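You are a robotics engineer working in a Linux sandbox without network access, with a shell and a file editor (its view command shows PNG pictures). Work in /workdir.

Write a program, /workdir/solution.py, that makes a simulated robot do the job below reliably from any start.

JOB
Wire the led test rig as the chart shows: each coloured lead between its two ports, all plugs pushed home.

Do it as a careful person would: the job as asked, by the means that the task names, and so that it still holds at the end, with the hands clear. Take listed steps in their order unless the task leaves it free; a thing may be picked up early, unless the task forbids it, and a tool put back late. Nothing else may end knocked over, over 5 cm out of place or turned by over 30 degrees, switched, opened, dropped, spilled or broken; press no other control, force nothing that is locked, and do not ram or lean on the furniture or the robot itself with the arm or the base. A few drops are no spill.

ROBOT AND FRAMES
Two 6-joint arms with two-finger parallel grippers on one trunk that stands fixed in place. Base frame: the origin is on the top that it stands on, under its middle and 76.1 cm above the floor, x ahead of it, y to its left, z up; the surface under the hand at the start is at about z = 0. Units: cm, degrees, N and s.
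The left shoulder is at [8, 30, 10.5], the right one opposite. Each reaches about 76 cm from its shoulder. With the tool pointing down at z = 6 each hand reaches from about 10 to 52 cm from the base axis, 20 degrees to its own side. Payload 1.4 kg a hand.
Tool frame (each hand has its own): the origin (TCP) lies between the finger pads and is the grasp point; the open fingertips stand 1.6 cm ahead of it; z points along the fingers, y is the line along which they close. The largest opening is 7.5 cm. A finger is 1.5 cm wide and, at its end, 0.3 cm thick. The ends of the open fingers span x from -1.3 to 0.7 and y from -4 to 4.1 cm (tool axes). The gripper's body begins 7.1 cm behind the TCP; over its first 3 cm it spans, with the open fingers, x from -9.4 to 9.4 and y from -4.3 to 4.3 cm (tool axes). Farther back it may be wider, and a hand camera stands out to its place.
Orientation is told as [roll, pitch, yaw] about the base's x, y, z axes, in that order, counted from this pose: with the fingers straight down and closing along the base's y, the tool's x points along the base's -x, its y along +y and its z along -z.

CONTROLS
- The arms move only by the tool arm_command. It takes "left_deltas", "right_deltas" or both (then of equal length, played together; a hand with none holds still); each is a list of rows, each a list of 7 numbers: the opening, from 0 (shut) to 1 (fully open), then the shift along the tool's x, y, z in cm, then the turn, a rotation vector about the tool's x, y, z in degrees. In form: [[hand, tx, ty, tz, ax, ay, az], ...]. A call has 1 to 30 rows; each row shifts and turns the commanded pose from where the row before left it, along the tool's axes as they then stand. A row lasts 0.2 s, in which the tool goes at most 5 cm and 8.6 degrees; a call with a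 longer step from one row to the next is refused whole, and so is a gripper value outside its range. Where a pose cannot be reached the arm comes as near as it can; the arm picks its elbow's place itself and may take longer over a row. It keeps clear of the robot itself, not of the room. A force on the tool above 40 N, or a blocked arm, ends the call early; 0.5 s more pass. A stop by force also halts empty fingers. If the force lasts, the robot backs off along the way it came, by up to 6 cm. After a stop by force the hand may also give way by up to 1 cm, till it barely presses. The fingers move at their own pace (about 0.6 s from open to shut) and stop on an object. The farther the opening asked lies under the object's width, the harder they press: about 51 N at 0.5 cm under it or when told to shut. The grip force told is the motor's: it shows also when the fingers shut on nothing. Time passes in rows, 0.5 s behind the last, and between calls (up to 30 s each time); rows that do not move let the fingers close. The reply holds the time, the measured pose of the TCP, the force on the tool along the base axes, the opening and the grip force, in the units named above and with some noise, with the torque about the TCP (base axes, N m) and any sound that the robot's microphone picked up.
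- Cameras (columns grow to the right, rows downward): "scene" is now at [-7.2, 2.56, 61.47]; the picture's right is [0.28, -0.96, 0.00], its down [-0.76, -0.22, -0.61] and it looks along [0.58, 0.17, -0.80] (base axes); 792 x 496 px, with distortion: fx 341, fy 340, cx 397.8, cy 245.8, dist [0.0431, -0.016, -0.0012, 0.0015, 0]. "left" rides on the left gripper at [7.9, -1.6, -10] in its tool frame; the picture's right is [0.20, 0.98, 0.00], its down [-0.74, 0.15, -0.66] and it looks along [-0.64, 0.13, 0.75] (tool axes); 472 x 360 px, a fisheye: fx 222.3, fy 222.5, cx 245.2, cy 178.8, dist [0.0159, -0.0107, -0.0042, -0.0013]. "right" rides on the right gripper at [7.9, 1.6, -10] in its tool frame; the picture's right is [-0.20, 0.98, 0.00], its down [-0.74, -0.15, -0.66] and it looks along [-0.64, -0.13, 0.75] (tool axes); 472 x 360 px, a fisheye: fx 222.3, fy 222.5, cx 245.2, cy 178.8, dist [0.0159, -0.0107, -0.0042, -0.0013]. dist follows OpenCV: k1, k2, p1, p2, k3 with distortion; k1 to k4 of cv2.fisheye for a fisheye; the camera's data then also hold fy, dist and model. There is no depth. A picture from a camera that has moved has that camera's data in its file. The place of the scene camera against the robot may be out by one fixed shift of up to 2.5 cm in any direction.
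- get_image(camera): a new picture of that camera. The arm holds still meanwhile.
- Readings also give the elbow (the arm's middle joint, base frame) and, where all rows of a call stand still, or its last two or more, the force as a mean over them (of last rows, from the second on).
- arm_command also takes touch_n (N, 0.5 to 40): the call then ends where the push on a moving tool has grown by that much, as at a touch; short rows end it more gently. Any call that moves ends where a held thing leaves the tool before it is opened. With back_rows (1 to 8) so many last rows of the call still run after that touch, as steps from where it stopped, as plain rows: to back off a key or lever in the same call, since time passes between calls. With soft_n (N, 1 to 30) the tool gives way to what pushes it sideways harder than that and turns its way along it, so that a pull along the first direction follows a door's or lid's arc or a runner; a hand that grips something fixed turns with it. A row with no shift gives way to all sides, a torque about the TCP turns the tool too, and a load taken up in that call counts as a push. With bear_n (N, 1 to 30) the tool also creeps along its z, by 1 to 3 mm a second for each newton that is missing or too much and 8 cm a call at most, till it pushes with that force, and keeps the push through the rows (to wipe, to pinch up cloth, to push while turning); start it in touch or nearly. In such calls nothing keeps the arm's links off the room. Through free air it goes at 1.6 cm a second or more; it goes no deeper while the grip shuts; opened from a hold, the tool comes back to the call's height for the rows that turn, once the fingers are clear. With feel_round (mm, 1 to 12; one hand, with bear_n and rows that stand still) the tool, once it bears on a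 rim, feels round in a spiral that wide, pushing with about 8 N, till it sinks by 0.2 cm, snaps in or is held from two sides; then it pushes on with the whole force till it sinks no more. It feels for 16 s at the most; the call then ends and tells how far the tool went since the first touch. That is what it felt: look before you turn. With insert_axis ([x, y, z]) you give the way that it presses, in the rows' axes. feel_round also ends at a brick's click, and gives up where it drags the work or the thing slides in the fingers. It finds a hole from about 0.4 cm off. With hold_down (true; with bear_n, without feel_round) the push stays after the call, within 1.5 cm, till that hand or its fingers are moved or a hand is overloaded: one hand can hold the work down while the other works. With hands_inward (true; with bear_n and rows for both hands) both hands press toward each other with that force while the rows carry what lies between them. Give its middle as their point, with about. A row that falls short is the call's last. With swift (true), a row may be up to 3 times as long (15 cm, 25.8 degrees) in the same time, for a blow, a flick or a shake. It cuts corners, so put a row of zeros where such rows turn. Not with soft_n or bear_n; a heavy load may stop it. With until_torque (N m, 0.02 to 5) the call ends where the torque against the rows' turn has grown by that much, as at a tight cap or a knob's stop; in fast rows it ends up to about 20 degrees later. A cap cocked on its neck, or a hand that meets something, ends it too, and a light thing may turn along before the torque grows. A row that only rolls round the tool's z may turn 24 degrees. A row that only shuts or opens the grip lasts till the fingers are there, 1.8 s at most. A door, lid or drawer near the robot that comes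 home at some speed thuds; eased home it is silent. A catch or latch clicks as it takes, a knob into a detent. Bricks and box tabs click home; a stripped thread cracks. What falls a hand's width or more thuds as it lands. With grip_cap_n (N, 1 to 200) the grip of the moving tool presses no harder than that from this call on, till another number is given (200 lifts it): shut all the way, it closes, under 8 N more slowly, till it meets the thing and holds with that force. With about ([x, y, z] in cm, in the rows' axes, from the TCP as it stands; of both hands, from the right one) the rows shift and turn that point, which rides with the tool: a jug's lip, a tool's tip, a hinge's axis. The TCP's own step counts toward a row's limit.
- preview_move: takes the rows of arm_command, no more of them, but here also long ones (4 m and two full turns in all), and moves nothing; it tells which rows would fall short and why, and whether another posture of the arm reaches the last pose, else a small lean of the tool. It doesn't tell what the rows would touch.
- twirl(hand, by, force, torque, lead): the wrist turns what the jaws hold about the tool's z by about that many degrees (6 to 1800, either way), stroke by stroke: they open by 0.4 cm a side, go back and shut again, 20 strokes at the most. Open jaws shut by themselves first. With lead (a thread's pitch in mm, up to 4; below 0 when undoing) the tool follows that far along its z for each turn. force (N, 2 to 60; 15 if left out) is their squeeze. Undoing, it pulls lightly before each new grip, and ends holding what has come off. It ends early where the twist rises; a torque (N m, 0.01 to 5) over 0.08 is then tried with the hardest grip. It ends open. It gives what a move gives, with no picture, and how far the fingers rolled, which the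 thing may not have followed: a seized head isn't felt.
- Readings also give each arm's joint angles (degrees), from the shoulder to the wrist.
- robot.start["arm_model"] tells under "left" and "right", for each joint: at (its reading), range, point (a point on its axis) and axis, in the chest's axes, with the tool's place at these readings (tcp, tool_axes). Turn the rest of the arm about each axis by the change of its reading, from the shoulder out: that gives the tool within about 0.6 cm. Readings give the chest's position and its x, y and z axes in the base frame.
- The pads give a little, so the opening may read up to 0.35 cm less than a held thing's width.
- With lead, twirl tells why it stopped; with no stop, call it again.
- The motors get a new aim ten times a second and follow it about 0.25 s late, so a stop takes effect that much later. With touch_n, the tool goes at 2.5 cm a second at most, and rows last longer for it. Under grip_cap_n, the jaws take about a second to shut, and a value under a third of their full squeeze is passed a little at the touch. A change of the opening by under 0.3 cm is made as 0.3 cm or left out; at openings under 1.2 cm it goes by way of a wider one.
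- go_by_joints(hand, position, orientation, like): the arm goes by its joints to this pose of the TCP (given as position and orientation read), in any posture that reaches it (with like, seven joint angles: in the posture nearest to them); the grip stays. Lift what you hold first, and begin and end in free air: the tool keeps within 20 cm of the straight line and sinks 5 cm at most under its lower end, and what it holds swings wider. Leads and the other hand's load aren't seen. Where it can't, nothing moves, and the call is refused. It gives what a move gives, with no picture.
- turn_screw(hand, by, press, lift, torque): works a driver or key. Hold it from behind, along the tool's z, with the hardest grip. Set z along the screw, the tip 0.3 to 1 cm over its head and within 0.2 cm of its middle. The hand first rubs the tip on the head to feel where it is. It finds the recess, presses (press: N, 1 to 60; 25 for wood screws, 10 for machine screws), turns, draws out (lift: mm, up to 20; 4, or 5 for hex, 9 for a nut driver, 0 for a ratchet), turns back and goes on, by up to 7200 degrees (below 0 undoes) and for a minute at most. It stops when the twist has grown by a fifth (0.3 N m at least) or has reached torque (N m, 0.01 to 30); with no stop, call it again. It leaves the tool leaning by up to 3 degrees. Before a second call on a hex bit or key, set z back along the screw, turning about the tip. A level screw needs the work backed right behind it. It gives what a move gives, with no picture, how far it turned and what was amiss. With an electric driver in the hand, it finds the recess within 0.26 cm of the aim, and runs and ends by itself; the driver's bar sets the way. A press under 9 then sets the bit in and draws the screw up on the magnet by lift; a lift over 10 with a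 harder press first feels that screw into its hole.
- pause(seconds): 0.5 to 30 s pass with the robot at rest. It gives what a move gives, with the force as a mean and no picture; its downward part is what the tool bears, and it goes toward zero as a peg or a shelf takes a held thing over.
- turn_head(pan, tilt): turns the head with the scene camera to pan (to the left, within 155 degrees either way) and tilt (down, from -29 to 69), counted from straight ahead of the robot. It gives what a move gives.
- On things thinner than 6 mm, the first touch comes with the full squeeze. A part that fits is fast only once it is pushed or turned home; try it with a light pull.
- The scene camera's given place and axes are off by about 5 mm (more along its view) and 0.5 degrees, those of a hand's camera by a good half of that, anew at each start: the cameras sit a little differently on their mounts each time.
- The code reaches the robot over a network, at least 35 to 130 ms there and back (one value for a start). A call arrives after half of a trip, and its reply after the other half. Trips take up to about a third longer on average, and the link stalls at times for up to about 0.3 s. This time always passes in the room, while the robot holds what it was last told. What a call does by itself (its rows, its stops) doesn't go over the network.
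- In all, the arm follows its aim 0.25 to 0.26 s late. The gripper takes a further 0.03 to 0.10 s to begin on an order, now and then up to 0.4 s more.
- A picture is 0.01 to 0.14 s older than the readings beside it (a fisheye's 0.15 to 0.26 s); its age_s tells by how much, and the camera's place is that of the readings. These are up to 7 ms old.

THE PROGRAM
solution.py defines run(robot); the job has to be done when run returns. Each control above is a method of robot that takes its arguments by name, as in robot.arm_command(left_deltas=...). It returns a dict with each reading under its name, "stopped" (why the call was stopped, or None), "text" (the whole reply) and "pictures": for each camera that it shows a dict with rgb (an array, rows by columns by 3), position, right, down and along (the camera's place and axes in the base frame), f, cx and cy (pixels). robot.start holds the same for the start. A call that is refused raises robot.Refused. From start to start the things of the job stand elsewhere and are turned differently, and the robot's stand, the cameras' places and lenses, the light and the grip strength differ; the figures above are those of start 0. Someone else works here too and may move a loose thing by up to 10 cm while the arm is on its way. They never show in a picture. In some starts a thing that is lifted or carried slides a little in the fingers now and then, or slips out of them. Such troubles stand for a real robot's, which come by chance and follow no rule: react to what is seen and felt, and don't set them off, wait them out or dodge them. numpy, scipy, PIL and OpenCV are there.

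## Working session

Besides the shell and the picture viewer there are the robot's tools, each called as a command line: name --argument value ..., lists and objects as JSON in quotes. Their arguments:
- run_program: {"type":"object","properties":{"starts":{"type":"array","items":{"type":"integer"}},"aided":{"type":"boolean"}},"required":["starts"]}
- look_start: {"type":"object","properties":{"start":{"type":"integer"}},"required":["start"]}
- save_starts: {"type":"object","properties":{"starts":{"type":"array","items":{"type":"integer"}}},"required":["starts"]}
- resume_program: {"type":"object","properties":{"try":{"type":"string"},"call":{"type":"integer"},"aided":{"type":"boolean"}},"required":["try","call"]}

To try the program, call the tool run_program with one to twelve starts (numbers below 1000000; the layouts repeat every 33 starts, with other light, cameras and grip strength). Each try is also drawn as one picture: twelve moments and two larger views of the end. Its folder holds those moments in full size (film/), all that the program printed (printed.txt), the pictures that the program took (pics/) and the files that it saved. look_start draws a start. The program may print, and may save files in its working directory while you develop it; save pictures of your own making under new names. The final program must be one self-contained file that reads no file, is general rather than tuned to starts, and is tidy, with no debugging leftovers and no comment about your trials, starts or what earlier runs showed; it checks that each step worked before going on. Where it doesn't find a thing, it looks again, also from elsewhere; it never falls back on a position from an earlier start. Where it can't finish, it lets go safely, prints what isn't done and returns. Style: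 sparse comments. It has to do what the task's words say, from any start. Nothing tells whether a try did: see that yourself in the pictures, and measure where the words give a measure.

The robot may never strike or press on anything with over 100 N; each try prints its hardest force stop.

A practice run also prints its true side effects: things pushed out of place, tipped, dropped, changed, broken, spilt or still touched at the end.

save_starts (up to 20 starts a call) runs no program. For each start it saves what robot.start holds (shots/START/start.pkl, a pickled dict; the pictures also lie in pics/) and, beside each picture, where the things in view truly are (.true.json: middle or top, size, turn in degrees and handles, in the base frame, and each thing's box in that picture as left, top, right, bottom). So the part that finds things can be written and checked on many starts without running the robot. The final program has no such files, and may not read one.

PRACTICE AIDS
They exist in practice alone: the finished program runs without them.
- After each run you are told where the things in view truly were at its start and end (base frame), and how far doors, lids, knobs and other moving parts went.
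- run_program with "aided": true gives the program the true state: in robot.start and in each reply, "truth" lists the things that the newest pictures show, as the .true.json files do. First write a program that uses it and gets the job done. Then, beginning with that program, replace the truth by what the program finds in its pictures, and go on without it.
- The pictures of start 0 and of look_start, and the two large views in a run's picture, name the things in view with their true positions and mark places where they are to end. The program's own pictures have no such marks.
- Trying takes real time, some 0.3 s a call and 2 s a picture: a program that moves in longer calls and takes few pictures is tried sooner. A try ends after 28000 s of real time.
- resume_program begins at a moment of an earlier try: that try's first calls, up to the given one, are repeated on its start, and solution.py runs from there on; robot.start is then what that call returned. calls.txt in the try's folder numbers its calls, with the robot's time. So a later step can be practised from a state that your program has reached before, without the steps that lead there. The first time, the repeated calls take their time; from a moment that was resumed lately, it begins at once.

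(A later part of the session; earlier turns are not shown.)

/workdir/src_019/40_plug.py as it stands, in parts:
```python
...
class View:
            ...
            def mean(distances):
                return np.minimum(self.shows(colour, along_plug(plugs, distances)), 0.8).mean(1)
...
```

```bash
cd /workdir && cat src/60_job.py; cat build.sh final.sh steps.py e11.py dbg.py
```

```text
class Lost(Exception):
    """The rig can't be made out."""


class Job:
    CLEAR, FAINT, CROWDED = 0.8, 0.4, 0.4
    TRIES, PRESSES = 18, 8

    def __init__(self, robot):
        self.robot, self.face = Link(robot), Face()
        self.arms, self.hands = [Arm(self.robot, side) for side in ("left", "right")], []
        self.filled, self.home, self.tried, self.doubtful = set(), set(), set(), []
        self.tries, self.fetches, self.presses, self.checks = (collections.Counter() for _ in range(4))
        self.failed, self.tugged, self.unseen = [], [], []
        self.rears, self.pops, self.last_port = {}, 0, 0

    def picture(self):
        return Camera(self.robot.get_image(camera="scene")["pictures"]["scene"])

    def locate(self):
        """The rig's frame and the scene camera's pose in it."""
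        for pan, tilt in ((0, 50), (12, 45), (-12, 45), (0, 58)):
            self.robot.turn_head(pan=pan, tilt=tilt)
            camera = self.picture()
            rig, clear = find_rig(camera)
            if clear > 3:
                camera = camera.at(inv(rig) @ camera.T)
                return rig, self.face.align(camera, camera.T, np.array([1.5, 1.5, 1.5, 0.4, 0.4, 0.4]))[0].T
        raise Lost("the row of ports was not found")

    def survey_view(self, hand, y):
        """A picture of the boxes from about this place along them, with its true pose."""
        spread = np.array([1.5, 1.2, 1.2, 3.5, 3, 3])
        poses = [frame([x, y + aside, z], turn([0, pitch, 0]))
                 for x, aside, z, pitch in ((-8, 0, 12.5, -20), (-6, 1, 12.5, -15), (-5, -1, 12.5, -12), (-4.5, 0, 13.5, -4))]
        for pose in sorted(poses, key=lambda pose: hand.reaches(pose) < 0):
            hand.travel(pose)
            guess = hand.snap()
            camera, marks = self.face.align(search_ports(guess, spread), guess.T, spread, reaches=(0.6, 0.4, 0.3))
            note("survey", y, marks)
            if marks >= 5:
                return camera, hand.arm.q
        raise Lost(f"the {hand.arm.side} hand's camera did not find the ports")

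    def survey(self):
        for arm in self.arms:
            arm.move(tool_frame([39, arm.sign * 29.5, 16], 8), tool_frame([34, arm.sign * 30, 18], 20), parked(arm, 11))
            arm.sync()
        rig, self.eye = self.locate()
        self.hands, cameras = [Fitter(arm, rig, self.face, self.filled) for arm in self.arms], []
        for hand in self.hands:
            views = [self.survey_view(hand, hand.arm.sign * y) for y in (8, 25)]
            hand.seat([camera for camera, _ in views])
            for camera, q in views:
                hand.correct(camera, q)
                cameras.append(camera)
            hand.park()
        self.face.learn(cameras)

    @staticmethod
    def near(places, colour, point):
        return sum(other == colour and np.linalg.norm(place[:2] - point[:2]) < 1.5 for other, place in places)

    def free(self, colour):
        return sorted(set(CHART[colour]) - self.filled)

    def candidates(self, view, colour):
        """What may be this lead's loose plugs, each with how clearly it shows, the clearest first."""
        anchors = PORTS[[port for port in CHART[colour] if port in self.filled]]
        found = [(clear - 0.25 * self.near(self.unseen, colour, plug), plug) for plug, clear in view.find_plugs(colour)
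                 if not any(hand.hides(view.eye, plug[:3]) for hand in self.hands)
                 and np.all(cdist(anchors, plug[None, :3]) < CABLE + 4)]
        found.sort(key=lambda f: -f[0])
        note("loose", colour, *[np.r_[p[[0, 1, 3]], c] for c, p in found[:3]], cam=view.camera)
        return found[:len(self.free(colour))]

    def search(self, colour, found):
        """Looks for a plug of this lead with a hand's camera, from along the row of boxes, first where one may lie."""
        likely = found[0][1][1] if found and found[0][0] > self.FAINT else PORT_Y[list(CHART[colour])].mean()
        for y in np.clip(likely + np.array([0, 12, -12, 24, -24]), -36, 36)[:3 if self.tries[colour] < 6 else None]:
            pose = frame([-11, y, 13], turn([0, 15, 0]))
            hand = max(self.hands, key=lambda hand: hand.reaches(pose))
            hand.travel(pose)
            view = View(hand.look())
            hand.park()
            found = found + [(clear, plug) for clear, plug in self.candidates(view, colour) if abs(plug[1] - y) < 12]
            clear, plug = max(found, key=lambda f: f[0], default=(0, None))
            note("search", colour, y, clear)
            if clear > self.CLEAR:
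                break
        return plug if clear > self.FAINT else None

    def choose(self, view):
        """The next lead's colour, with the plug to take and its port; a lead is finished before another is begun."""
        left = [colour for colour in CHART if self.free(colour) and self.tries[colour] < self.TRIES]
        if not left:
            return None
        turns = min(self.tries[colour] // 6 for colour in left)
        found = {colour: self.candidates(view, colour) for colour in left if self.tries[colour] // 6 == turns}
        ends = {colour: [plug for clear, plug in found[colour] if clear > self.CLEAR] for colour in found}
        begun = [colour for colour in ends if len(self.free(colour)) == 1]
        whole = {colour: plugs for colour, plugs in ends.items() if len(plugs) == 2}
        if whole and not begun:
            return plan(whole, [colour for colour in CHART if not self.free(colour)], self.reachable)
        colour = (begun or list(ends))[0]
        plug = ends[colour][0] if ends[colour] else self.search(colour, found[colour])
        return colour, plug, min(self.free(colour), key=lambda port: 0 if plug is None else abs(PORT_Y[port] - plug[1]))

    def hand_for(self, low, *goals):
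        """The hand that best reaches down to this pose and on to the goals, if there is room for it."""
        if clearance(low, self.filled) < 0.3:
            return None
        ease = [hand.reaches(low, raised(low, 10), *goals) for hand in self.hands]
        return self.hands[int(np.argmax(ease))] if max(ease) > 3 else None

    def reachable(self, plug, port):
        return self.hand_for(over(plug), over(seated(port))) is not None

    def spot_for(self, hand, end, piece, length, skew, port):
        """The cost and the hand's pose at the best place to which it can draw the plug, best one with the port in reach."""
        best = (np.inf, None)
        for cost, spot, there in sorted(end.spots(piece, length), key=lambda spot: spot[0]):
            if cost >= best[0]:
                break
            low = over(there, 0, flip(skew))
            if clearance(low, self.filled) > 0.3 and hand.reaches(low) > 3:
                best = min(best, (cost + 0.5 * (not self.reachable(spot, port)), low), key=lambda way: way[0])
        return best

    def way_to_fetch(self, end, port):
        grasps = [(cost + 0.6 * self.near(self.tugged, end.colour, piece), length, piece, skew)
                  for cost, length, piece, skew in end.grasps()]
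        best, tried = (np.inf, None), set()
        for cost, length, piece, skew in sorted(grasps, key=lambda grasp: grasp[0]):
            hand = cost < best[0] and (length, flip(skew)) not in tried and self.hand_for(over(piece, 0, skew))
            if hand:
                tried.add((length, flip(skew)))
                more, low = self.spot_for(hand, end, piece, length, skew, port)
                cost += end.entry(hand, piece, skew)[0] + more
                best = min(best, (cost, (hand, piece, length, skew, low)), key=lambda way: way[0])
        note("cost", best[0])
        return best[1]

    def way_to_wire(self, end, port):
        """The cost of taking the plug as it lies, with the hand and the skew for that."""
        hands = {skew: self.hand_for(over(end.plug, 0, skew), over(seated(port))) for skew in (0, 20, -20)}
        cost, hand, skew = min(((end.crowd(end.plug, skew) + 0.3 * end.entry(hand, end.plug, skew)[0] + abs(skew) / 200, hand, skew)
                                for skew, hand in hands.items() if hand), key=lambda way: way[0], default=(np.inf, None, 0))
        return cost + 0.25 * self.near(self.failed, end.colour, end.plug), hand, skew

    def fetch(self, end, hand, piece, length, skew, low):
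        """Draws a plug into the open, by its body or by a free piece of its cable."""
        note("tug", end.colour, end.plug, apply(low, GRIP), length, skew, end.crowd(end.plug), path=end.path)
        self.tugged.append((end.colour, piece))
        self.fetches[end.colour] += 1
        seen = (hand.sight_cable if length else hand.sight_plug)(end.colour, piece, skew, end.entry(hand, piece, skew)[1])
        if seen is None:
            self.unseen.append((end.colour, end.plug))
        elif (hand.take_cable if length else hand.take_plug)(seen, skew):
            if hand.carry(raised(hand.pose, 1) @ frame(hand.within_reach([-1.5 if abs(skew) < 90 else 0, 0, 0]))):
                hand.put(low)
        hand.leave()

    def wire(self, end, hand, skew, port):
        """Takes the plug up, out the way that the fingers came in, and sets it into the port."""
        note("wire", end.colour, end.plug, end.crowd(end.plug, skew), port)
        self.failed.append((end.colour, end.plug))
        self.fetches[end.colour], entry = 0, end.entry(hand, end.plug, skew)[1]
        plug = hand.sight_plug(end.colour, end.plug, skew, entry)
        if plug is None:
            self.unseen.append((end.colour, end.plug))
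        elif hand.take_plug(plug, skew):
            ahead = end.crowd(np.r_[along_plug(plug[None], [2])[0, 0], plug[3:]]) > self.CROWDED
            out = hand.within_reach(entry - [3.5 if ahead else 2.3, 0, 0])
            way = [hand.pose @ frame(step) for step in (out * [0.5, 0.5, 0] + [0, 0, 0.4], out + [0, 0, 1.3], out + [0, 0, 6.5])]
            if hand.carry(*way, hand.at_port(port, -2, z=3.5), hand.at_port(port, -2, z=0.3)):
                home, inside = hand.insert(port)
                self.record(port, home, inside)
                self.tried.add(port)
                if not inside:
                    self.lay_down(hand, end.view, port)
            elif hand.holds():
                hand.go(raised(hand.pose, way[-1][2, 3] - hand.pose[2, 3]), *way[::-1], pace=2)
        hand.leave()

    def lay_down(self, hand, view, port):
        """Backs away from the port with the plug and lays it on a free place near it."""
        if hand.holds():
            hand.go(frame([-4.5, 0, 0]) @ hand.pose, pace=1)
            plug = flat(seated(port)) - [6, 0, 0, 0, 0]
            low = self.spot_for(hand, LooseEnd(view, PORT_COLOUR[port], plug, self.filled), plug, 0, 0, port)[1]
            hand.put(over(plug) if low is None else low)

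    def record(self, port, home, inside):
        for ports, member in ((self.home, home), (self.filled, inside)):
            (ports.add if member else ports.discard)(port)
        if not inside:
            self.rears.pop(port, None)
        if home:
            for places in (self.failed, self.tugged, self.unseen):
                places[:] = [place for place in places if place[0] != PORT_COLOUR[port]]

    def press(self, view, port, gently=False):
        """Pushes a plug home with a new grip; one that still won't go is drawn out again."""
        note("press", PORT_COLOUR[port], port)
        hand, was_home = max(self.hands, key=lambda hand: hand.reaches(over(seated(port)))), port in self.home
        self.presses[port] += 1
        home, inside = hand.press(port, gently), hand.holds()
        if was_home and (home or not inside):
            self.pops = min(self.pops + 1, self.robot.sounds.count("pop"))
        stuck = inside and not (home or was_home) and self.presses[port] % 2 == 0
        self.record(port, inside and (home or was_home), inside and not stuck)
        if stuck:
            self.tried.add(port)
            self.lay_down(hand, view, port)
        hand.leave()

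    def moved(self, view, port):
        """Whether a plug that has snapped in no longer shows, or shows farther out than it did at first."""
        rear = view.rear(port)
        (mm, _), share = match(self.rears.setdefault(port, rear)[7:-7], rear)
        return view.in_port(port) < 0.3 or (mm > 1.5 and share > 0.85)

    def suspect(self, view):
        """A port whose plug isn't known to be home: it hasn't snapped in, or a plug was heard popping out."""
        note("shown", np.array([view.in_port(port) for port in range(14)]), sorted(self.filled), cam=view.camera)
        self.filled.update(port for port in self.tried if view.in_port(port) > 0.55)
        self.tried.clear()
        pops = self.robot.sounds.count("pop")
        if pops <= self.pops:
            self.doubtful = []
        elif not self.doubtful:
            self.doubtful = sorted(self.home, key=lambda port: (view.in_port(port) > 0.48, abs(port - self.last_port)))
        if len(self.doubtful) == 1:
            self.pops = pops
        if self.doubtful:
            return self.doubtful.pop(0)
        return min((port for port in self.filled - self.home if self.presses[port] < self.PRESSES), default=None)

    def attempt(self, view, colour, plug, port):
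        """Wires the plug if it lies free, else draws it into the open, as also one that shows only by its cable."""
        shows = plug is not None
        if not shows and len(self.free(colour)) == 1:
            plug = view.far_end(colour, *self.filled.intersection(CHART[colour]))
            note("search", colour, "by cable", plug)
        self.tries[colour] += 1 if plug is not None else 3
        if plug is not None:
            end, self.last_port = LooseEnd(view, colour, plug, self.filled), port
            cost, hand, skew = self.way_to_wire(end, port) if shows else (np.inf, None, 0)
            way = None if hand and (cost < self.CROWDED or self.fetches[colour] >= 2) else self.way_to_fetch(end, port)
            if way:
                self.fetch(end, *way)
            elif hand:
                self.wire(end, hand, skew, port)
            else:
                note("search", colour, "no way", plug)
                self.unseen += 2 * [(colour, plug)]

    def step(self):
        """Looks at the table and does the next thing; tells whether there was any."""
        view = View(self.picture().at(self.eye))
        moved = [port for port in self.home if self.moved(view, port) and self.checks[port] < 2]
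        port = self.suspect(view)
        if port is not None:
            self.press(view, port)
            return True
        if moved:
            self.checks[moved[0]] += 1
            self.press(view, moved[0], gently=self.checks[moved[0]] == 1)
            return True
        choice = self.choose(view)
        if choice is None:
            return False
        self.attempt(view, *choice)
        return True

    def work(self):
        for _ in range(4):
            try:
                while self.step():
                    note("filled", len(self.filled), self.robot.sounds.count("pop"))
                    pass
                return
            except self.robot.Refused as refusal:
                print("A move was refused:", refusal)
                for hand in self.hands:
                    hand.leave()


def run(robot):
    job = Job(robot)
    try:
        job.survey()
        job.work()
    except (Lost, robot.Refused) as trouble:
        print("Stopped:", trouble)
        for arm in job.arms:
            arm.grip(OPENING)
    for port in sorted(set(PORT_COLOUR) - job.home):
        print(f"Not done: the {PORT_COLOUR[port]} lead is not home in port {port + 1} from the left.")
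    if len(job.home) == len(PORTS):
        print("All plugs are home.")
#!/bin/sh
cd /workdir; if [ -n "$1" ]; then cat src/*.py dbg.py "$@" > solution.py; else cat src/*.py > solution.py; fi; python3 -m py_compile solution.py
python3 lint.py
#!/bin/sh
cd /workdir; cat src/*.py | grep -v -E '^\s*(note|self\.say)\(' > solution.py; python3 -m py_compile solution.py; python3 lint.py
STEPS=45
_run,_step=run,Job.step
def step(self):
    self.n=getattr(self,'n',0)+1
    if self.n>STEPS: self.picture(); return False
    return _step(self)
Job.step=step
def run(robot):
    robot=Spy(robot); SPY[0]=robot; t=time.process_time()
    global print
    out=[]; import builtins; p=builtins.print; print=lambda *a: out.append(' '.join(map(str,a)))
    try: _run(robot)
    finally: robot.save(); p(len([o for o in out if o.startswith('Not')]),'missing',[o for o in out if not o.startswith('Not')],'cpu %.0f'%(time.process_time()-t))
import pickle, time
np.set_printoptions(precision=2, suppress=True, linewidth=200)
class Spy:
    def __init__(s, robot): s.r=robot; s.start=robot.start; s.Refused=robot.Refused; s.log=[]; s.n=0; s.last=dict(robot.start); s.tag=''
    def __getattr__(s, name):
        f=getattr(s.r,name)
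        def g(**kw):
            r=f(**kw); s.n+=1; s.last.update(r)
            if 'pictures' in r: pass
            s.log.append(dict(n=s.n,name=name,kw=kw,tag=s.tag,r={k:v for k,v in r.items() if k!='text' or r.get('stopped') or 'out of reach' in v}))
            return r
        return g
    def save(s): pickle.dump((s.start,s.log),open('log.pkl','wb'))
SPY=[None]
def fmt(v): return np.array2string(np.asarray(v),precision=2,suppress_small=True,max_line_width=300) if isinstance(v,(np.ndarray,np.floating,float)) else str(v)
def note(*a,**k):
    if a[0]=='marks': k['hand'].marks=a[1]; return
    s=SPY[0]; open('notes.txt','a').write(f"{s.n} t{s.last['t']:.0f} "+' '.join(map(fmt,a))+'\n')
    if 'cam' in k: k['cam']=k['cam'].T
    s.log[-1].setdefault('notes',[]).append(a); s.log[-1].setdefault('more',{}).update(k)
def true_plug(colour,near):
    P=[t for t in SPY[0].last.get('truth',[]) if t['name']==colour+' test plug']
    if not P: return None
    t=min(P,key=lambda t:np.linalg.norm(np.array(t['centre'])-near)); return np.r_[t['centre'],t['yaw']+90,t.get('tilt',0)]
def true_near(hand,plug):
    P=[t for t in SPY[0].last.get('truth',[]) if 'plug' in t['name']]
    return P
def _say(self, tag, port, **more):
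    P = self.pose @ self.held
    note(tag, PORT_COLOUR[port], port, self.miss(port), turn_of(P[:3, :3]), "true", true_plug(PORT_COLOUR[port], apply(self.rig, P[:3, 3])), "F", self.arm.force, self.marks, **more)
Fitter.say=_say
_look=Hand.look
def _look2(self,*a):
    self.cam=_look(self,*a); return self.cam
Hand.look=_look2
```

```bash
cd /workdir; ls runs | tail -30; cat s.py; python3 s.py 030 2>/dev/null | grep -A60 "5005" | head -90
```

```text
026_start2001
026_start2005
026_start3006
026_start3012
027_start1003
028_start5000
028_start5001
028_start5002
028_start5003
028_start5004
028_start5005
028_start5006
028_start5007
028_start5008
028_start5009
028_start5010
028_start5011
029_start56
030_start5005
030_start5006
030_start5009
030_start5010
030_start5011
030_start5012
030_start5013
030_start5014
030_start5015
030_start5016
030_start5017
030_start5018
import sys,re,glob
# one line per action: s.py run [bad]
def nums(t): return [float(x) for x in re.findall(r'-?\d+\.?\d*',t)]
for run in sys.argv[1].split(','):
  for f in sorted(glob.glob(f'runs/{run}*/notes.txt' if '_' not in run else f'runs/{run}/notes.txt')):
    print('==',f.split('/')[1],end=''); bad=len(sys.argv)>2; rows=[]; pops='0'
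    for l in open(f):
        w=l.split(); n,tag=w[0],w[2]; br=re.findall(r'\[(.*?)\]',l)
        if tag in('wire','press','tug'):
            v=nums(br[0]) if br else None; r=f"{n} {tag} {w[3][:3]}"+(f" ({v[0]:.0f},{v[1]:.0f},{v[3]:.0f})" if v else '')
            if tag=='tug': t=nums(br[1]); r+=f">({t[0]:.0f},{t[1]:.0f}) s{float(w[-3]):.0f} k{w[-2]} cr{w[-1]}"
            else: r+=f">{w[-1]}"+(f" cr{w[-2]}" if tag=='wire' and float(w[-2])>.3 else '')
            rows.append(r)
        elif tag in('no','search','why'): rows.append(n+' '+' '.join(w[2:]))
        elif not rows: continue
        elif tag in('pick','cable'):
            c=nums(l.split(']')[1])
            if len(br)>1 and any(nums(br[1])): rows[-1]+=' e%g,%g'%tuple(nums(br[1])[:2])
            if c[0]<.25: rows[-1]+=f" c{c[0]:.2f}"
        elif tag=='shut':
            x=nums(l.split(']')[1])[0]; g=nums(br[0])
            if not 1.1<x<1.2 or not .3<g[0]<1.4 or not -1.35<g[2]<-.8: rows[-1]+=f" W{x} g{g[0]},{g[2]}"
        elif tag=='carry' and w[3] not in('None','False'): rows[-1]+=' SNAG'
        elif tag=='raise': rows[-1]+='^'
        elif tag.startswith('stroke'): v=nums(br[0])
        elif tag=='felt': rows[-1]+=' s' if w[3]=='True' else f" S({v[1]:.1f},{v[2]:.1f})"
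        elif tag.startswith('push'): last=tag[4:]
        elif tag=='lead': snap=w[-1]=='True'
        elif tag=='eased': rows[-1]+=f" {last}{'!' if snap else '?'}"
        elif tag=='filled' and w[4]!=pops: pops=w[4]; rows[-1]+=' POP'
    ok=[r for r in rows if re.search(r'>\d+( e\S+)?\^* s \d+/0!$',r)]
    print(' clean',len(ok),'of',len(rows),'t',w[1])
    for r in rows:
        if not bad or r not in ok: print(' ',r)
== 030_start5005 clean 10 of 24 t t1360
  19 wire ora (-9,9,-1)>4 s 12/0!
  54 wire ora (-5,16,12)>3 e-1.5,0 s 16/0!
  85 wire yel (-11,-13,-4)>9 s 16/4!
  125 wire yel (-7,-6,28)>6 s 16/4!
  164 wire gre (-15,-23,8)>12^^^ s 12/0!
  204 wire gre (-14,-17,59)>8^ s 16/0!
  243 wire pur (-11,-27,13)>11^ s 12/0!
  283 wire pur (-8,-31,-39)>13 s 12/0!
  315 wire blu (-8,-3,9)>7 s 12/0?^^ s 16/4!
  367 wire blu (-5,4,18)>10 s 16/0!
  403 wire bla (-13,31,-6)>5 s 12/0!
  438 wire bla (-14,30,69)>1 cr0.32^ s 12/0!
  472 wire red (-15,18,-1)>2 s 16/0!
  504 wire red (-3,23,-19)>0 e-1.5,0^^^ S(-0.3,-0.4)^^^ S(-0.3,-0.6)^^^ S(-0.3,-0.9)^^^ S(-0.2,-0.8) S(-0.3,-0.9)
  632 wire red (-6,31,48)>0 e0,2 W1.2 g0.93,-0.96^ s 12/0?^ s 12/0?^^ s 12/0?^ s 12/0?^ s 12/0?
  744 wire red (-6,34,-0)>0 e0,1^^ S(0.1,-0.6) s 30/0?
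  804 press red>0 W1.2 g2.35,1.04 30/0?
  830 press red>0 W0.0 g1.35,-0.33
  844 wire red (-2,32,-36)>0 e-1.5,0 W0.1 g0.69,-2.43
  863 wire red (-2,32,-36)>0 e-1.5,0 W0.84 g1.16,-1.96
  881 tug red (-2,32,-38)>(-8,33) s0 k0 cr0. e-1.5,1 W1.39 g0.92,-1.56
  899 tug red (-3,32,-32)>(-12,28) s3 k0 cr0. e0,3 SNAG
  914 wire red (-13,33,16)>0^ s 6/0!
  947 press bla>1 W1.2 g1.19,-0.36 16/4?
== 030_start5006 clean 13 of 35 t t1490
  19 wire red (-8,19,15)>2^ s 6/0!
  54 wire red (-5,26,9)>0^ s 12/0!
  90 wire yel (-14,-12,-13)>9 SNAG
  111 wire yel (-15,-12,-14)>9 SNAG
  131 tug gre (-15,-21,-12)>(-13,-14) s0 k0 cr0.29 W0.0 g2.64,-12.54
  150 wire gre (-14,-17,-9)>8 W0.0 g2.24,-11.85
  169 tug gre (-14,-17,-10)>(-17,-14) s3 k0 cr0.22 SNAG
  185 tug gre (-14,-17,-10)>(-16,-14) s0 k0 cr0.27 W0.0 g2.41,-12.31
  204 wire gre (-14,-17,-12)>8 W0.0 g2.43,-12.19
  223 tug gre (-14,-17,-10)>(-22,-18) s5 k0 cr0.24
  239 wire blu (-7,1,-2)>10 SNAG
  260 wire blu (-8,1,0)>10 SNAG
  281 wire blu (-6,-11,-15)>10 SNAG
  302 wire ora (-7,10,3)>4^ s 12/0!
  338 wire ora (-5,16,10)>3 e-1.5,0 s 16/0!
  375 wire blu (-6,-12,-14)>10 SNAG
  396 wire blu (-7,-12,-17)>10 SNAG
  417 wire blu (-8,-12,-20)>10 SNAG
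  437 wire yel (-17,-11,-15)>9 SNAG
  458 wire yel (-13,-11,-5)>9 SNAG
  479 tug yel (-14,-11,-6)>(-14,-14) s0 k0 cr0.02 W0.0 g1.18,-1.13
  498 wire yel (-15,-14,-19)>9 W0.0 g1.97,-11.59
  517 wire bla (-7,34,-17)>5 e-1.5,0^ s 12/0!
  554 wire bla (-9,29,64)>1 e0,-1 s 16/0!
  593 search purple -26.7 1.32
  593 wire pur (-9,-26,10)>11 e-1.5,0 s 16/0!
  629 wire pur (-7,-31,-34)>13 e0,-2 s 16/0!
  665 wire blu (-9,-11,-20)>10 s 16/0!
  702 wire blu (-9,2,52)>7 s 16/0!
  738 tug yel (-15,-14,-19)>(-20,-15) s2 k0 cr0.6
  754 wire gre (-16,-21,-3)>12^ s 16/0!
  790 wire gre (-11,-16,48)>8 e-1.5,0 s 16/4!
  826 wire yel (-17,-15,-16)>9 s 16/0!
  860 wire yel (-13,-8,-1)>6 W0.0 g0.7,-1.21
  877 wire yel (-14,-3,59)>6 s 16/0!
```

```bash
cd /workdir && grep -n -E " (aim|touch) red 0" runs/030_start5005/notes.txt | cut -c1-200 | head -60; cat off.py hv.py
```

```text
398:521 t788 aim red 0 [-0.99 -0.58  0.07] [-1.53  0.24 -0.81] true [42. 40.  4. -1. 90.] F [-4.9 -2.6 -0.6] 8
399:524 t790 aim red 0 [-0.99 -0.57  0.05] [-1.5   0.18 -0.79] true [42. 40.  4. -1. 90.] F [-3.5 -0.9  0.8] 8
400:529 t795 touch red 0 [-0.92 -0.51 -0.72] [-1.51  2.72  0.32] true [42.  40.1  3.3  0.  88. ] F [-3.4 -0.1  0.6] 7
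410:541 t808 aim red 0 [-1.1  -0.5   0.77] [-1.43  0.99 -0.72] true [41.8 40.1  4.7 -1.  89. ] F [-3.5 -3.4 -2.1] 8
411:544 t810 aim red 0 [-0.94 -0.42  0.85] [-1.26  0.7  -0.62] true [42.  40.2  4.8 -1.  90. ] F [-0.7 -1.5  0.9] 8
412:549 t815 touch red 0 [-0.96 -0.39  0.07] [-1.63  2.8   0.13] true [42.  40.2  4.1  0.  88. ] F [-3.7 -0.6 -1. ] 7
423:562 t828 aim red 0 [-1.1  -0.49  0.96] [-1.45  1.07 -0.88] true [41.8 40.1  4.9 -1.  90. ] F [-3.2 -3.3 -1.2] 8
424:565 t831 aim red 0 [-0.97 -0.42  1.07] [-0.78  0.7  -0.79] true [42.  40.2  5.1 -1.  90. ] F [ 2.   0.1 -1.2] 8
425:570 t836 touch red 0 [-0.97 -0.36  0.22] [-1.42  2.8   0.2 ] true [42.  40.2  4.3  0.  88. ] F [-1.9 -0.3  0.4] 7
438:585 t851 aim red 0 [-1.11 -0.42  0.86] [-1.34  1.06 -0.88] true [41.8 40.2  4.9 -1.  90. ] F [-3.2 -4.7 -1.9] 8
439:588 t853 aim red 0 [-0.94 -0.37  1.12] [-1.18  0.52 -1.  ] true [42.  40.3  5.1 -1.  90. ] F [ 0.7 -3.7 -0.9] 8
440:593 t858 touch red 0 [-0.96 -0.28  0.3 ] [-2.17  2.29  0.1 ] true [42.  40.3  4.3  0.  88. ] F [-2.1 -0.9 -0.2] 8
453:608 t873 aim red 0 [-1.12 -0.43  0.9 ] [-1.34  0.71 -0.77] true [41.8 40.2  4.9 -1.  90. ] F [-3.7 -2.2 -1. ] 8
454:611 t875 aim red 0 [-0.96 -0.35  1.23] [-0.94  0.07 -0.74] true [42.  40.3  5.2 -1.  91. ] F [ 0.1 -1.9 -0.4] 9
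455:616 t880 touch red 0 [-0.94 -0.33  0.29] [-1.48  2.88  0.25] true [42.  40.3  4.3  0.  88. ] F [-1.4  0.3  0.1] 7
476:649 t936 aim red 0 [-0.82  0.39  0.25] [0.58 0.19 0.25] true [39.4 41.   4.9  1.  87. ] F [-3.3 -0.6 -0.9] 5
477:652 t938 aim red 0 [-0.83 -0.05  0.22] [-0.48 -0.16 -0.68] true [39.4 40.6  4.9  0.  87. ] F [ 0.  -1.3 -1.2] 7
478:655 t942 touch red 0 [1.04 0.7  0.76] [ 1.19 -1.88  0.28] true [41.3 41.3  5.4  1.  89. ] F [-2.4 -1.3 -0.1] 7
489:666 t954 aim red 0 [-0.88  0.12  0.11] [0.55 0.05 0.46] true [39.4 40.7  4.9  1.  86. ] F [-4.3 -0.5 -1.1] 6
490:669 t957 aim red 0 [-0.93 -0.2   0.07] [-0.14  0.03  0.03] true [39.3 40.4  4.8  1.  86. ] F [ 0.1 -0.1 -1.2] 6
491:674 t962 touch red 0 [1.37 0.29 0.9 ] [ 1.2  -2.63  0.07] true [41.6 40.9  5.5  0.  89. ] F [ 0.  -0.1 -1. ] 6
502:685 t973 aim red 0 [-0.93 -0.08 -0.13] [0.46 0.27 0.08] true [39.4 40.6  4.7  1.  86. ] F [-3.1 -1.9 -1.1] 6
503:688 t976 aim red 0 [-0.65 -0.21  0.1 ] [-0.09 -0.39 -0.02] true [39.5 40.4  4.8  1.  87. ] F [-0.6 -0.8 -0.2] 7
504:691 t980 touch red 0 [1.05 0.45 0.44] [ 1.17 -1.99  0.77] true [41.3 41.   5.1  1.  89. ] F [-1.8 -0.3 -1.4] 6
517:704 t993 aim red 0 [-0.93  0.07  0.04] [0.54 0.   0.34] true [39.4 40.7  4.8  1.  86. ] F [-4.   0.2 -0.5] 6
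518:707 t996 aim red 0 [-0.77 -0.15  0.34] [ 0.16 -0.35  0.07] true [39.5 40.5  5.1  1.  87. ] F [-0.2 -0.8 -0.9] 7
519:710 t999 touch red 0 [0.83 0.49 0.82] [ 1.34 -1.9   0.36] true [41.1 41.1  5.5  1.  88. ] F [-1.  -0.6 -0.7] 7
531:722 t1012 aim red 0 [-0.91 -0.16  0.15] [0.78 0.11 0.17] true [39.3 40.5  4.9  1.  86. ] F [-4.1 -1.2 -0.9] 6
532:725 t1014 aim red 0 [-0.84 -0.52  0.23] [-0.36 -0.35 -0.11] true [39.4 40.1  5.   0.  87. ] F [ 0.2 -0.2  0.3] 8
533:728 t1017 touch red 0 [1.   0.18 0.71] [ 1.12 -1.83  0.68] true [41.3 40.8  5.4  1.  88. ] F [ 0.8  0.3 -0.7] 6
556:761 t1072 aim red 0 [-0.93  0.3   0.26] [0.78 0.06 0.13] true [41.2 40.9  4.5 14.  71. ] F [-4.  -0.5 -1. ] 6
557:764 t1075 aim red 0 [-0.7   0.04  0.29] [-0.11 -0.44 -0.08] true [41.4 40.6  4.6 13.  71. ] F [-0.1  0.2  0.4] 6
558:767 t1078 touch red 0 [0.06 0.37 0.09] [0.26 0.45 0.4 ] true [42.1 41.   4.4 14.  70. ] F [-2.5  0.  -1.2] 5
567:778 t1089 aim red 0 [-0.99  0.21  0.48] [0.92 0.47 0.72] true [41.1 40.8  4.7 14.  70. ] F [-4.3 -0.4 -1.6] 6
568:781 t1092 aim red 0 [-0.85 -0.18  0.47] [0.02 0.21 0.03] true [41.2 40.4  4.7 13.  71. ] F [ 0.5 -0.6  0. ] 7
569:784 t1096 touch red 0 [0.05 0.15 0.35] [0.79 0.54 0.57] true [42.1 40.7  4.6 14.  70. ] F [-4.1 -0.9 -0.2] 6
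675:930 t1317 aim red 0 [-0.85  0.16  0.02] [0.36 0.48 0.09] true [41.7 40.8  4.1  0.  90. ] F [-4.9 -0.5 -0.5] 6
676:933 t1320 aim red 0 [-0.76  0.02  0.32] [ 0.12 -0.02 -0.04] true [41.8 40.6  4.4 -1.  90. ] F [ 3.2  1.5 -1. ] 7
677:936 t1324 touch red 0 [-0.58  0.19 -0.54] [-0.03  1.95  0.57] true [42.  40.8  3.6  3.  88. ] F [-2.5 -0.2 -0.4] 5
import glob,pickle,types,sys
src=''.join(open(f).read() for f in sorted(glob.glob('/workdir/src/*.py')))
exec(compile(src,'sol','exec'))
np.set_printoptions(precision=2, suppress=True, linewidth=200)
def load(run): return pickle.load(open(f'/workdir/runs/{run}/log.pkl','rb'))
def shots(L,side=None,tag=None): return [(e,Camera(p)) for e in L if e['name']=='get_image' for k,p in e['r']['pictures'].items() if (side in(None,k)) and (tag is None or e['tag'].startswith(tag))]
def save(n,im):
    im=np.clip(im,0,255).astype(np.uint8); cv2.imwrite('/workdir/v/'+n+'.png',np.ascontiguousarray(im[...,::-1]) if im.ndim==3 else im)
def sheet(ims,n):
    ims=list(ims); ims+=[ims[0]*0]*(-len(ims)%n); return np.vstack([np.hstack(ims[i:i+n]) for i in range(0,len(ims),n)])
def crop(rgb,u,v,r=70,s=3): return cv2.resize(cv2.getRectSubPix(np.clip(rgb,0,255).astype(np.uint8),(2*r,2*r),(float(u),float(v))),None,fx=s,fy=s,interpolation=cv2.INTER_CUBIC)
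SP=np.array([1.5,1.2,1.2,3,3,3])
def survey(L,its=2):
    rig,_=find_rig(shots(L,'scene')[0][1]); F=Face()
    pri=[c.at(inv(rig)@c.T) for e,c in shots(L,None,'survey')]
    cams=[F.align(search_ports(c,SP),c.T,SP,reaches=(.6,.4,.3))[0] for c in pri]
    return rig,F,pri,cams
def tplugs(truth): return [(t['name'].split()[0],np.r_[t['centre'],t.get('yaw_deg',t.get('yaw',0))+90,0]) for t in truth if 'plug' in t['name']]
def draw(im,cam,plug,s=1,off=(0,0),col=(255,0,255)):
    P,_=outline(cam.T[:3,3],plug[None])
    for u in cam.pixels(P[0]): cv2.circle(im,tuple(int(v) for v in ((u-off+.5)*s-.5).round()),1,col,-1)
def plugcrop(cam,plug,r=35,s=4,extra=()):
    u=cam.pixels(plug[:3]).round(); im=crop(cam.rgb,u[0]-.5,u[1]-.5,r,s)
    for p in extra: draw(im,cam,p,s,u-r,(0,255,255))
    draw(im,cam,plug,s,u-r); return im[::-1,::-1] if cam.fisheye else im
def data():
    D=pickle.load(open('/workdir/v/D.pkl','rb'))
    for d in D:
        c=Camera.__new__(Camera); c.__dict__=d['cam']; c.rgb=c.rgb.astype(np.float32); d['cam']=c
    return D
def truth_near(d,p):
    """true plug (rig z, rise) nearest to rig point p"""
    P=apply(d['read']@inv(d['cam'].T),p)
    t=min(d['truth'],key=lambda t:np.linalg.norm(np.array(t['centre'])[:2]-P[:2]))
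    if np.linalg.norm(np.array(t['centre'])[:2]-P[:2])>3.5: return None
    return np.r_[t['centre'],t['yaw']+90,t.get('tilt',90)-90]
from off import *
# hand pictures by call number: hv.py run:n,n,n run:n ...
ims=[]
for a in sys.argv[1:]:
    run,ns=a.split(':'); S,L=load(run)
    for n in map(int,ns.split(',')):
        e,c=min(shots(L),key=lambda s:abs(s[0]['n']-n))
        im=c.rgb[::-1,::-1] if c.fisheye else cv2.resize(c.rgb[170:400,190:600],(472,265))
        im=np.ascontiguousarray(np.pad(im,((0,360-im.shape[0]),(0,0),(0,0))))
        cv2.putText(im,f"{run[9:]}:{e['n']} "+' '.join(str(x) for a in e.get('notes',[])[:1] for x in a[:3] if isinstance(x,(str,int))),(5,20),0,.6,(255,255,0),2); ims.append(im)
save('b',sheet(ims,3))
```

```bash
cd /workdir && sed -n 390,400p runs/030_start5005/notes.txt | cut -c1-220; sed -n 466,477p runs/030_start5005/notes.txt | cut -c1-220; python3 hv.py 030_start5005:484,490,516,521,644,649
```

```text
504 t758 loose red [ -3.32  23.19 -18.84   1.13]
504 t758 wire red [ -3.32  23.19   0.64 -18.84   0.  ] 0. 0
506 t762 pick red 6 [ -3.18  23.43   1.12 -23.38 -18.78] 0.62 10 -20 [-1.5  0.   0. ]
508 t764 pick red 2 [ -3.34  23.64   0.96 -23.   -12.36] 0.45 9 -20
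513 t771 light 1.18 30.2 2.08
514 t773 flat 1.25 [-2.   1.1 14.7] 1.59
516 t774 shut [ 0.83  0.   -1.09 -0.44] 1.15 False [-1.8  0.2 15.3]
518 t786 carry False 1.15 [-0.7 -0.4  1.7]
521 t788 aim red 0 [-0.99 -0.58  0.07] [-1.53  0.24 -0.81] true [42. 40.  4. -1. 90.] F [-4.9 -2.6 -0.6] 8
524 t790 aim red 0 [-0.99 -0.57  0.05] [-1.5   0.18 -0.79] true [42. 40.  4. -1. 90.] F [-3.5 -0.9  0.8] 8
529 t795 touch red 0 [-0.92 -0.51 -0.72] [-1.51  2.72  0.32] true [42.  40.1  3.3  0.  88. ] F [-3.4 -0.1  0.6] 7
631 t905 filled 13 0
632 t905 shown [0.   0.58 1.01 1.12 1.07 0.53 1.09 1.03 0.83 1.06 1.03 0.84 0.81 0.86] [1, 2, 3, 4, 5, 6, 7, 8, 9, 10, 11, 12, 13]
632 t905 loose red [-5.74 31.45 48.47  1.27]
632 t905 wire red [-5.74 31.45  0.64 48.47  0.  ] 0. 0
634 t910 pick red 6 [-5.55 31.81  0.79 50.34  5.9 ] 0.59 8 0 [0 2 0]
636 t912 pick red 2 [-5.34 31.99  0.88 44.86  9.05] 0.3 7 0
641 t919 light 1.27 6.7 1.88
642 t922 flat 1.27 [-1.  -0.1 14.7] 1.6
644 t923 shut [ 0.93 -0.   -0.96 -0.15] 1.2 False [-1.3 -0.9 14. ]
646 t934 carry False 1.2 [-0.8 -0.9  2.2]
649 t936 aim red 0 [-0.82  0.39  0.25] [0.58 0.19 0.25] true [39.4 41.   4.9  1.  87. ] F [-3.3 -0.6 -0.9] 5
652 t938 aim red 0 [-0.83 -0.05  0.22] [-0.48 -0.16 -0.68] true [39.4 40.6  4.9  0.  87. ] F [ 0.  -1.3 -1.2] 7
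```

View /workdir/v/b.png

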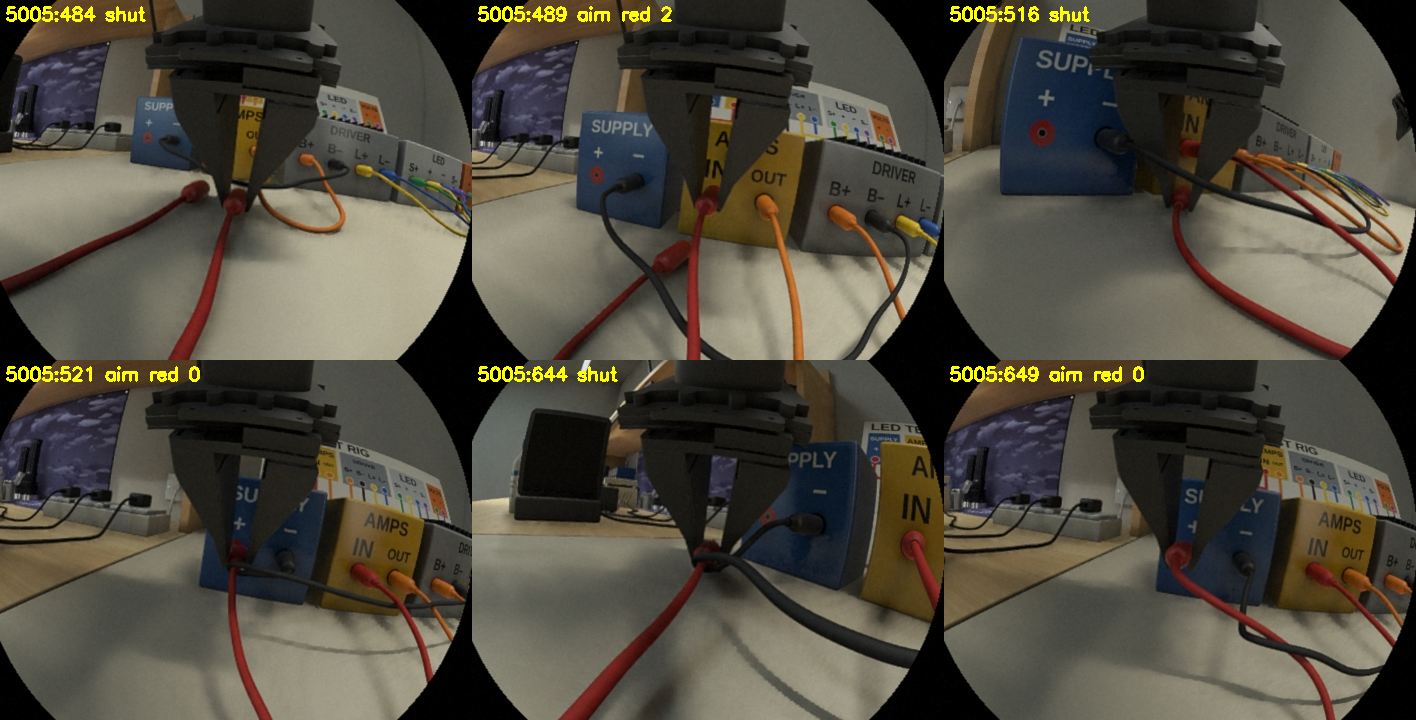

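```bash
cd /workdir && cat > a33.py <<'E'
import sys,re,glob,numpy as np
np.set_printoptions(precision=2,suppress=True,linewidth=200)
def nums(t): return [float(x) for x in re.findall(r'-?\d+\.?\d*',t)]
rows=[]
for run in sys.argv[1].split(','):
  for f in sorted(glob.glob(f'runs/{run}*/notes.txt')):
    fresh=False; R=[]
    for l in open(f):
        w=l.split(); tag=w[2]; br=re.findall(r'\[(.*?)\]',l)
        if tag=='shut': fresh=True; shut=nums(br[0]); wd=nums(l.split(']')[1])[0]; n0=w[0]
        if tag=='aim' and fresh and 'None' not in l:
            fresh=False; m=nums(br[0]); r=nums(br[1]); t=nums(br[2])
            R.append((f.split('/')[1],w[0],w[3],w[4],t[0]-m[0],t[2]-(m[2]+4)-3*np.radians(r[1]),t[4]-90+r[1],wd))
    if R:
        med=np.median([r[4] for r in R]); rows+=[r[:4]+(r[4]-med,)+r[5:] for r in R]
A=np.array([r[4:] for r in rows]); print(len(A)); print(np.percentile(A,[1,5,25,50,75,95,99],axis=0))
for r in rows:
    if abs(r[4])>.4 or abs(r[5])>.3 or abs(r[6])>7: print(*r[:4],np.array(r[4:]))
E
python3 a33.py 021,023,024,026,030
```

```text
564
[[-0.66 -0.33 -2.55  1.13]
 [-0.35 -0.19 -0.77  1.14]
 [-0.09 -0.06 -0.21  1.15]
 [ 0.   -0.02  0.1   1.15]
 [ 0.09  0.03  0.44  1.16]
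 [ 0.35  0.09  1.05  1.17]
 [ 0.62  0.19  1.62  1.18]]
021_start35 506 black 1 [-0.9  -0.1   0.74  1.15]
021_start51 352 black 5 [-0.5  -0.01  0.56  1.17]
021_start56 558 black 5 [-0.45 -0.21 -0.02  1.14]
021_start58 361 blue 7 [ 0.35 -0.32  0.6   1.15]
021_start58 659 black 1 [ 1.09 -0.1  -0.22  1.21]
021_start65 596 yellow 9 [-0.84 -0.24 -2.4   1.15]
023_start38 146 orange 3 [-0.22 -0.33  0.04  1.14]
023_start38 458 black 1 [-0.65 -0.02 -0.3   1.14]
023_start41 328 blue 7 [ 0.41 -0.1   0.16  1.14]
023_start42 148 blue 7 [-0.33 -0.39  0.1   1.15]
023_start42 577 red 2 [ 0.59 -0.18 -0.51  1.15]
023_start42 643 red 0 [-0.49 -0.37 -0.5   1.15]
023_start44 109 red 0 [ 0.51 -0.12  0.48  1.16]
023_start45 528 black 1 [-0.72  0.2  -3.37  1.16]
023_start48 519 red 0 [ 0.42 -0.09  2.03  1.16]
023_start84 211 blue 7 [-0.17 -0.48 -0.35  1.16]
023_start84 282 black 5 [-0.31 -0.39 -0.16  1.16]
024_start106 436 black 1 [-0.6  -0.24 -3.48  1.15]
024_start112 479 black 1 [-0.55 -0.31 -0.81  1.15]
024_start118 228 blue 7 [-0.41 -0.04  0.34  1.14]
024_start118 473 red 2 [ 0.61 -0.23 -0.28  1.14]
024_start119 106 black 1 [ 0.55 -0.11  1.32  1.15]
024_start119 177 red 2 [ 0.63  0.   -0.65  1.15]
024_start123 111 blue 7 [0.4  0.06 0.5  1.14]
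024_start127 324 blue 10 [ 1.07 -0.06 -0.53  1.14]
024_start127 435 orange 3 [ 0.69  0.06 -4.84  1.14]
024_start99 414 black 1 [-0.68 -0.41 -0.81  1.16]
026_start1003 444 black 5 [-0.66 -0.17 -1.63  1.16]
026_start1003 498 black 1 [-0.55 -0.18 -0.54  1.16]
026_start1019 284 black 1 [-0.77 -0.01 -1.06  1.15]
026_start158 55 red 0 [ 0.87 -0.07  0.    1.15]
026_start158 442 black 1 [-0.51  0.04 -0.74  1.15]
026_start163 341 black 1 [0.54 0.07 1.15 1.16]
026_start163 572 orange 4 [-0.51 -0.05 -0.29  1.16]
026_start3006 446 orange 3 [ 0.45  0.04 -0.03  1.16]
026_start3012 161 blue 7 [-0.41 -0.08  0.    1.15]
026_start3012 726 red 0 [-0.44 -0.12 -0.22  1.15]
030_start5005 521 red 0 [ 0.86 -0.08  0.24  1.15]
030_start5005 649 red 0 [-1.91  0.64 -2.81  1.2 ]
030_start5005 761 red 0 [  0.     0.24 -18.94   1.18]
030_start5005 930 red 0 [0.42 0.05 0.48 1.15]
030_start5010 543 red 0 [ 0.56 -0.01 -0.75  1.15]
030_start5011 478 orange 3 [-0.54  0.05 -1.01  1.15]
030_start5013 423 blue 7 [-0.42 -0.08 -1.2   1.13]
030_start5013 564 yellow 6 [ 0.43 -0.05  1.38  1.13]
030_start5014 412 black 1 [0.55 0.09 0.92 1.16]
030_start5014 450 black 5 [0.51 0.11 1.22 1.16]
030_start5014 599 orange 4 [ 0.02 -0.33 -1.25  1.16]
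```

```bash
cd /workdir && cat > a34.py <<'E'
import sys,re,glob,numpy as np
np.set_printoptions(precision=2,suppress=True,linewidth=200)
def nums(t): return [float(x) for x in re.findall(r'-?\d+\.?\d*',t)]
rows=[]
for run in sys.argv[1].split(','):
  for f in sorted(glob.glob(f'runs/{run}*/notes.txt')):
    R=[]; cur=None
    for l in open(f):
        w=l.split(); tag=w[2]; br=re.findall(r'\[(.*?)\]',l)
        if tag=='shut': k=0
        if tag=='touch':
            cur=None; k+=1
            if 'None' not in l:
                m=nums(br[0]); t=nums(br[2]); cur=[f.split('/')[1],w[0],w[3],k,m[0],t[0],0]; R.append(cur)
        if tag=='lead' and cur and w[-1]=='True': cur[-1]=1
    if R:
        face=42 if np.median([r[5] for r in R])>40 else 37
        rows+=[r[:5]+[r[5]-face,r[6]] for r in R]
A=np.array([r[3:] for r in rows],float); print(len(A))
for lo,hi in ((-3,-.7),(-.7,-.4),(-.4,-.2),(-.2,.2),(.2,.4),(.4,.7),(.7,3)):
    s=A[(A[:,1]>=lo)&(A[:,1]<hi)]; print(lo,hi,len(s),'ok %.2f'%s[:,3].mean(),'true depth pct',np.percentile(s[:,2],[5,25,50,75,95]))
E
python3 a34.py 021,023,024,026,030
```

```text
611
-3 -0.7 12 ok 0.58 true depth pct [0.  0.  0.  0.  0.1]
-0.7 -0.4 15 ok 0.93 true depth pct [0.   0.   0.   0.05 0.13]
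-0.4 -0.2 54 ok 0.81 true depth pct [0.  0.  0.  0.  0.3]
-0.2 0.2 476 ok 0.94 true depth pct [0.  0.  0.1 0.2 0.2]
0.2 0.4 37 ok 0.95 true depth pct [0.  0.  0.1 0.1 0.2]
0.4 0.7 10 ok 0.90 true depth pct [0.   0.   0.   0.   0.11]
0.7 3 7 ok 0.29 true depth pct [-0.84 -0.7  -0.7  -0.2   0.  ]
```

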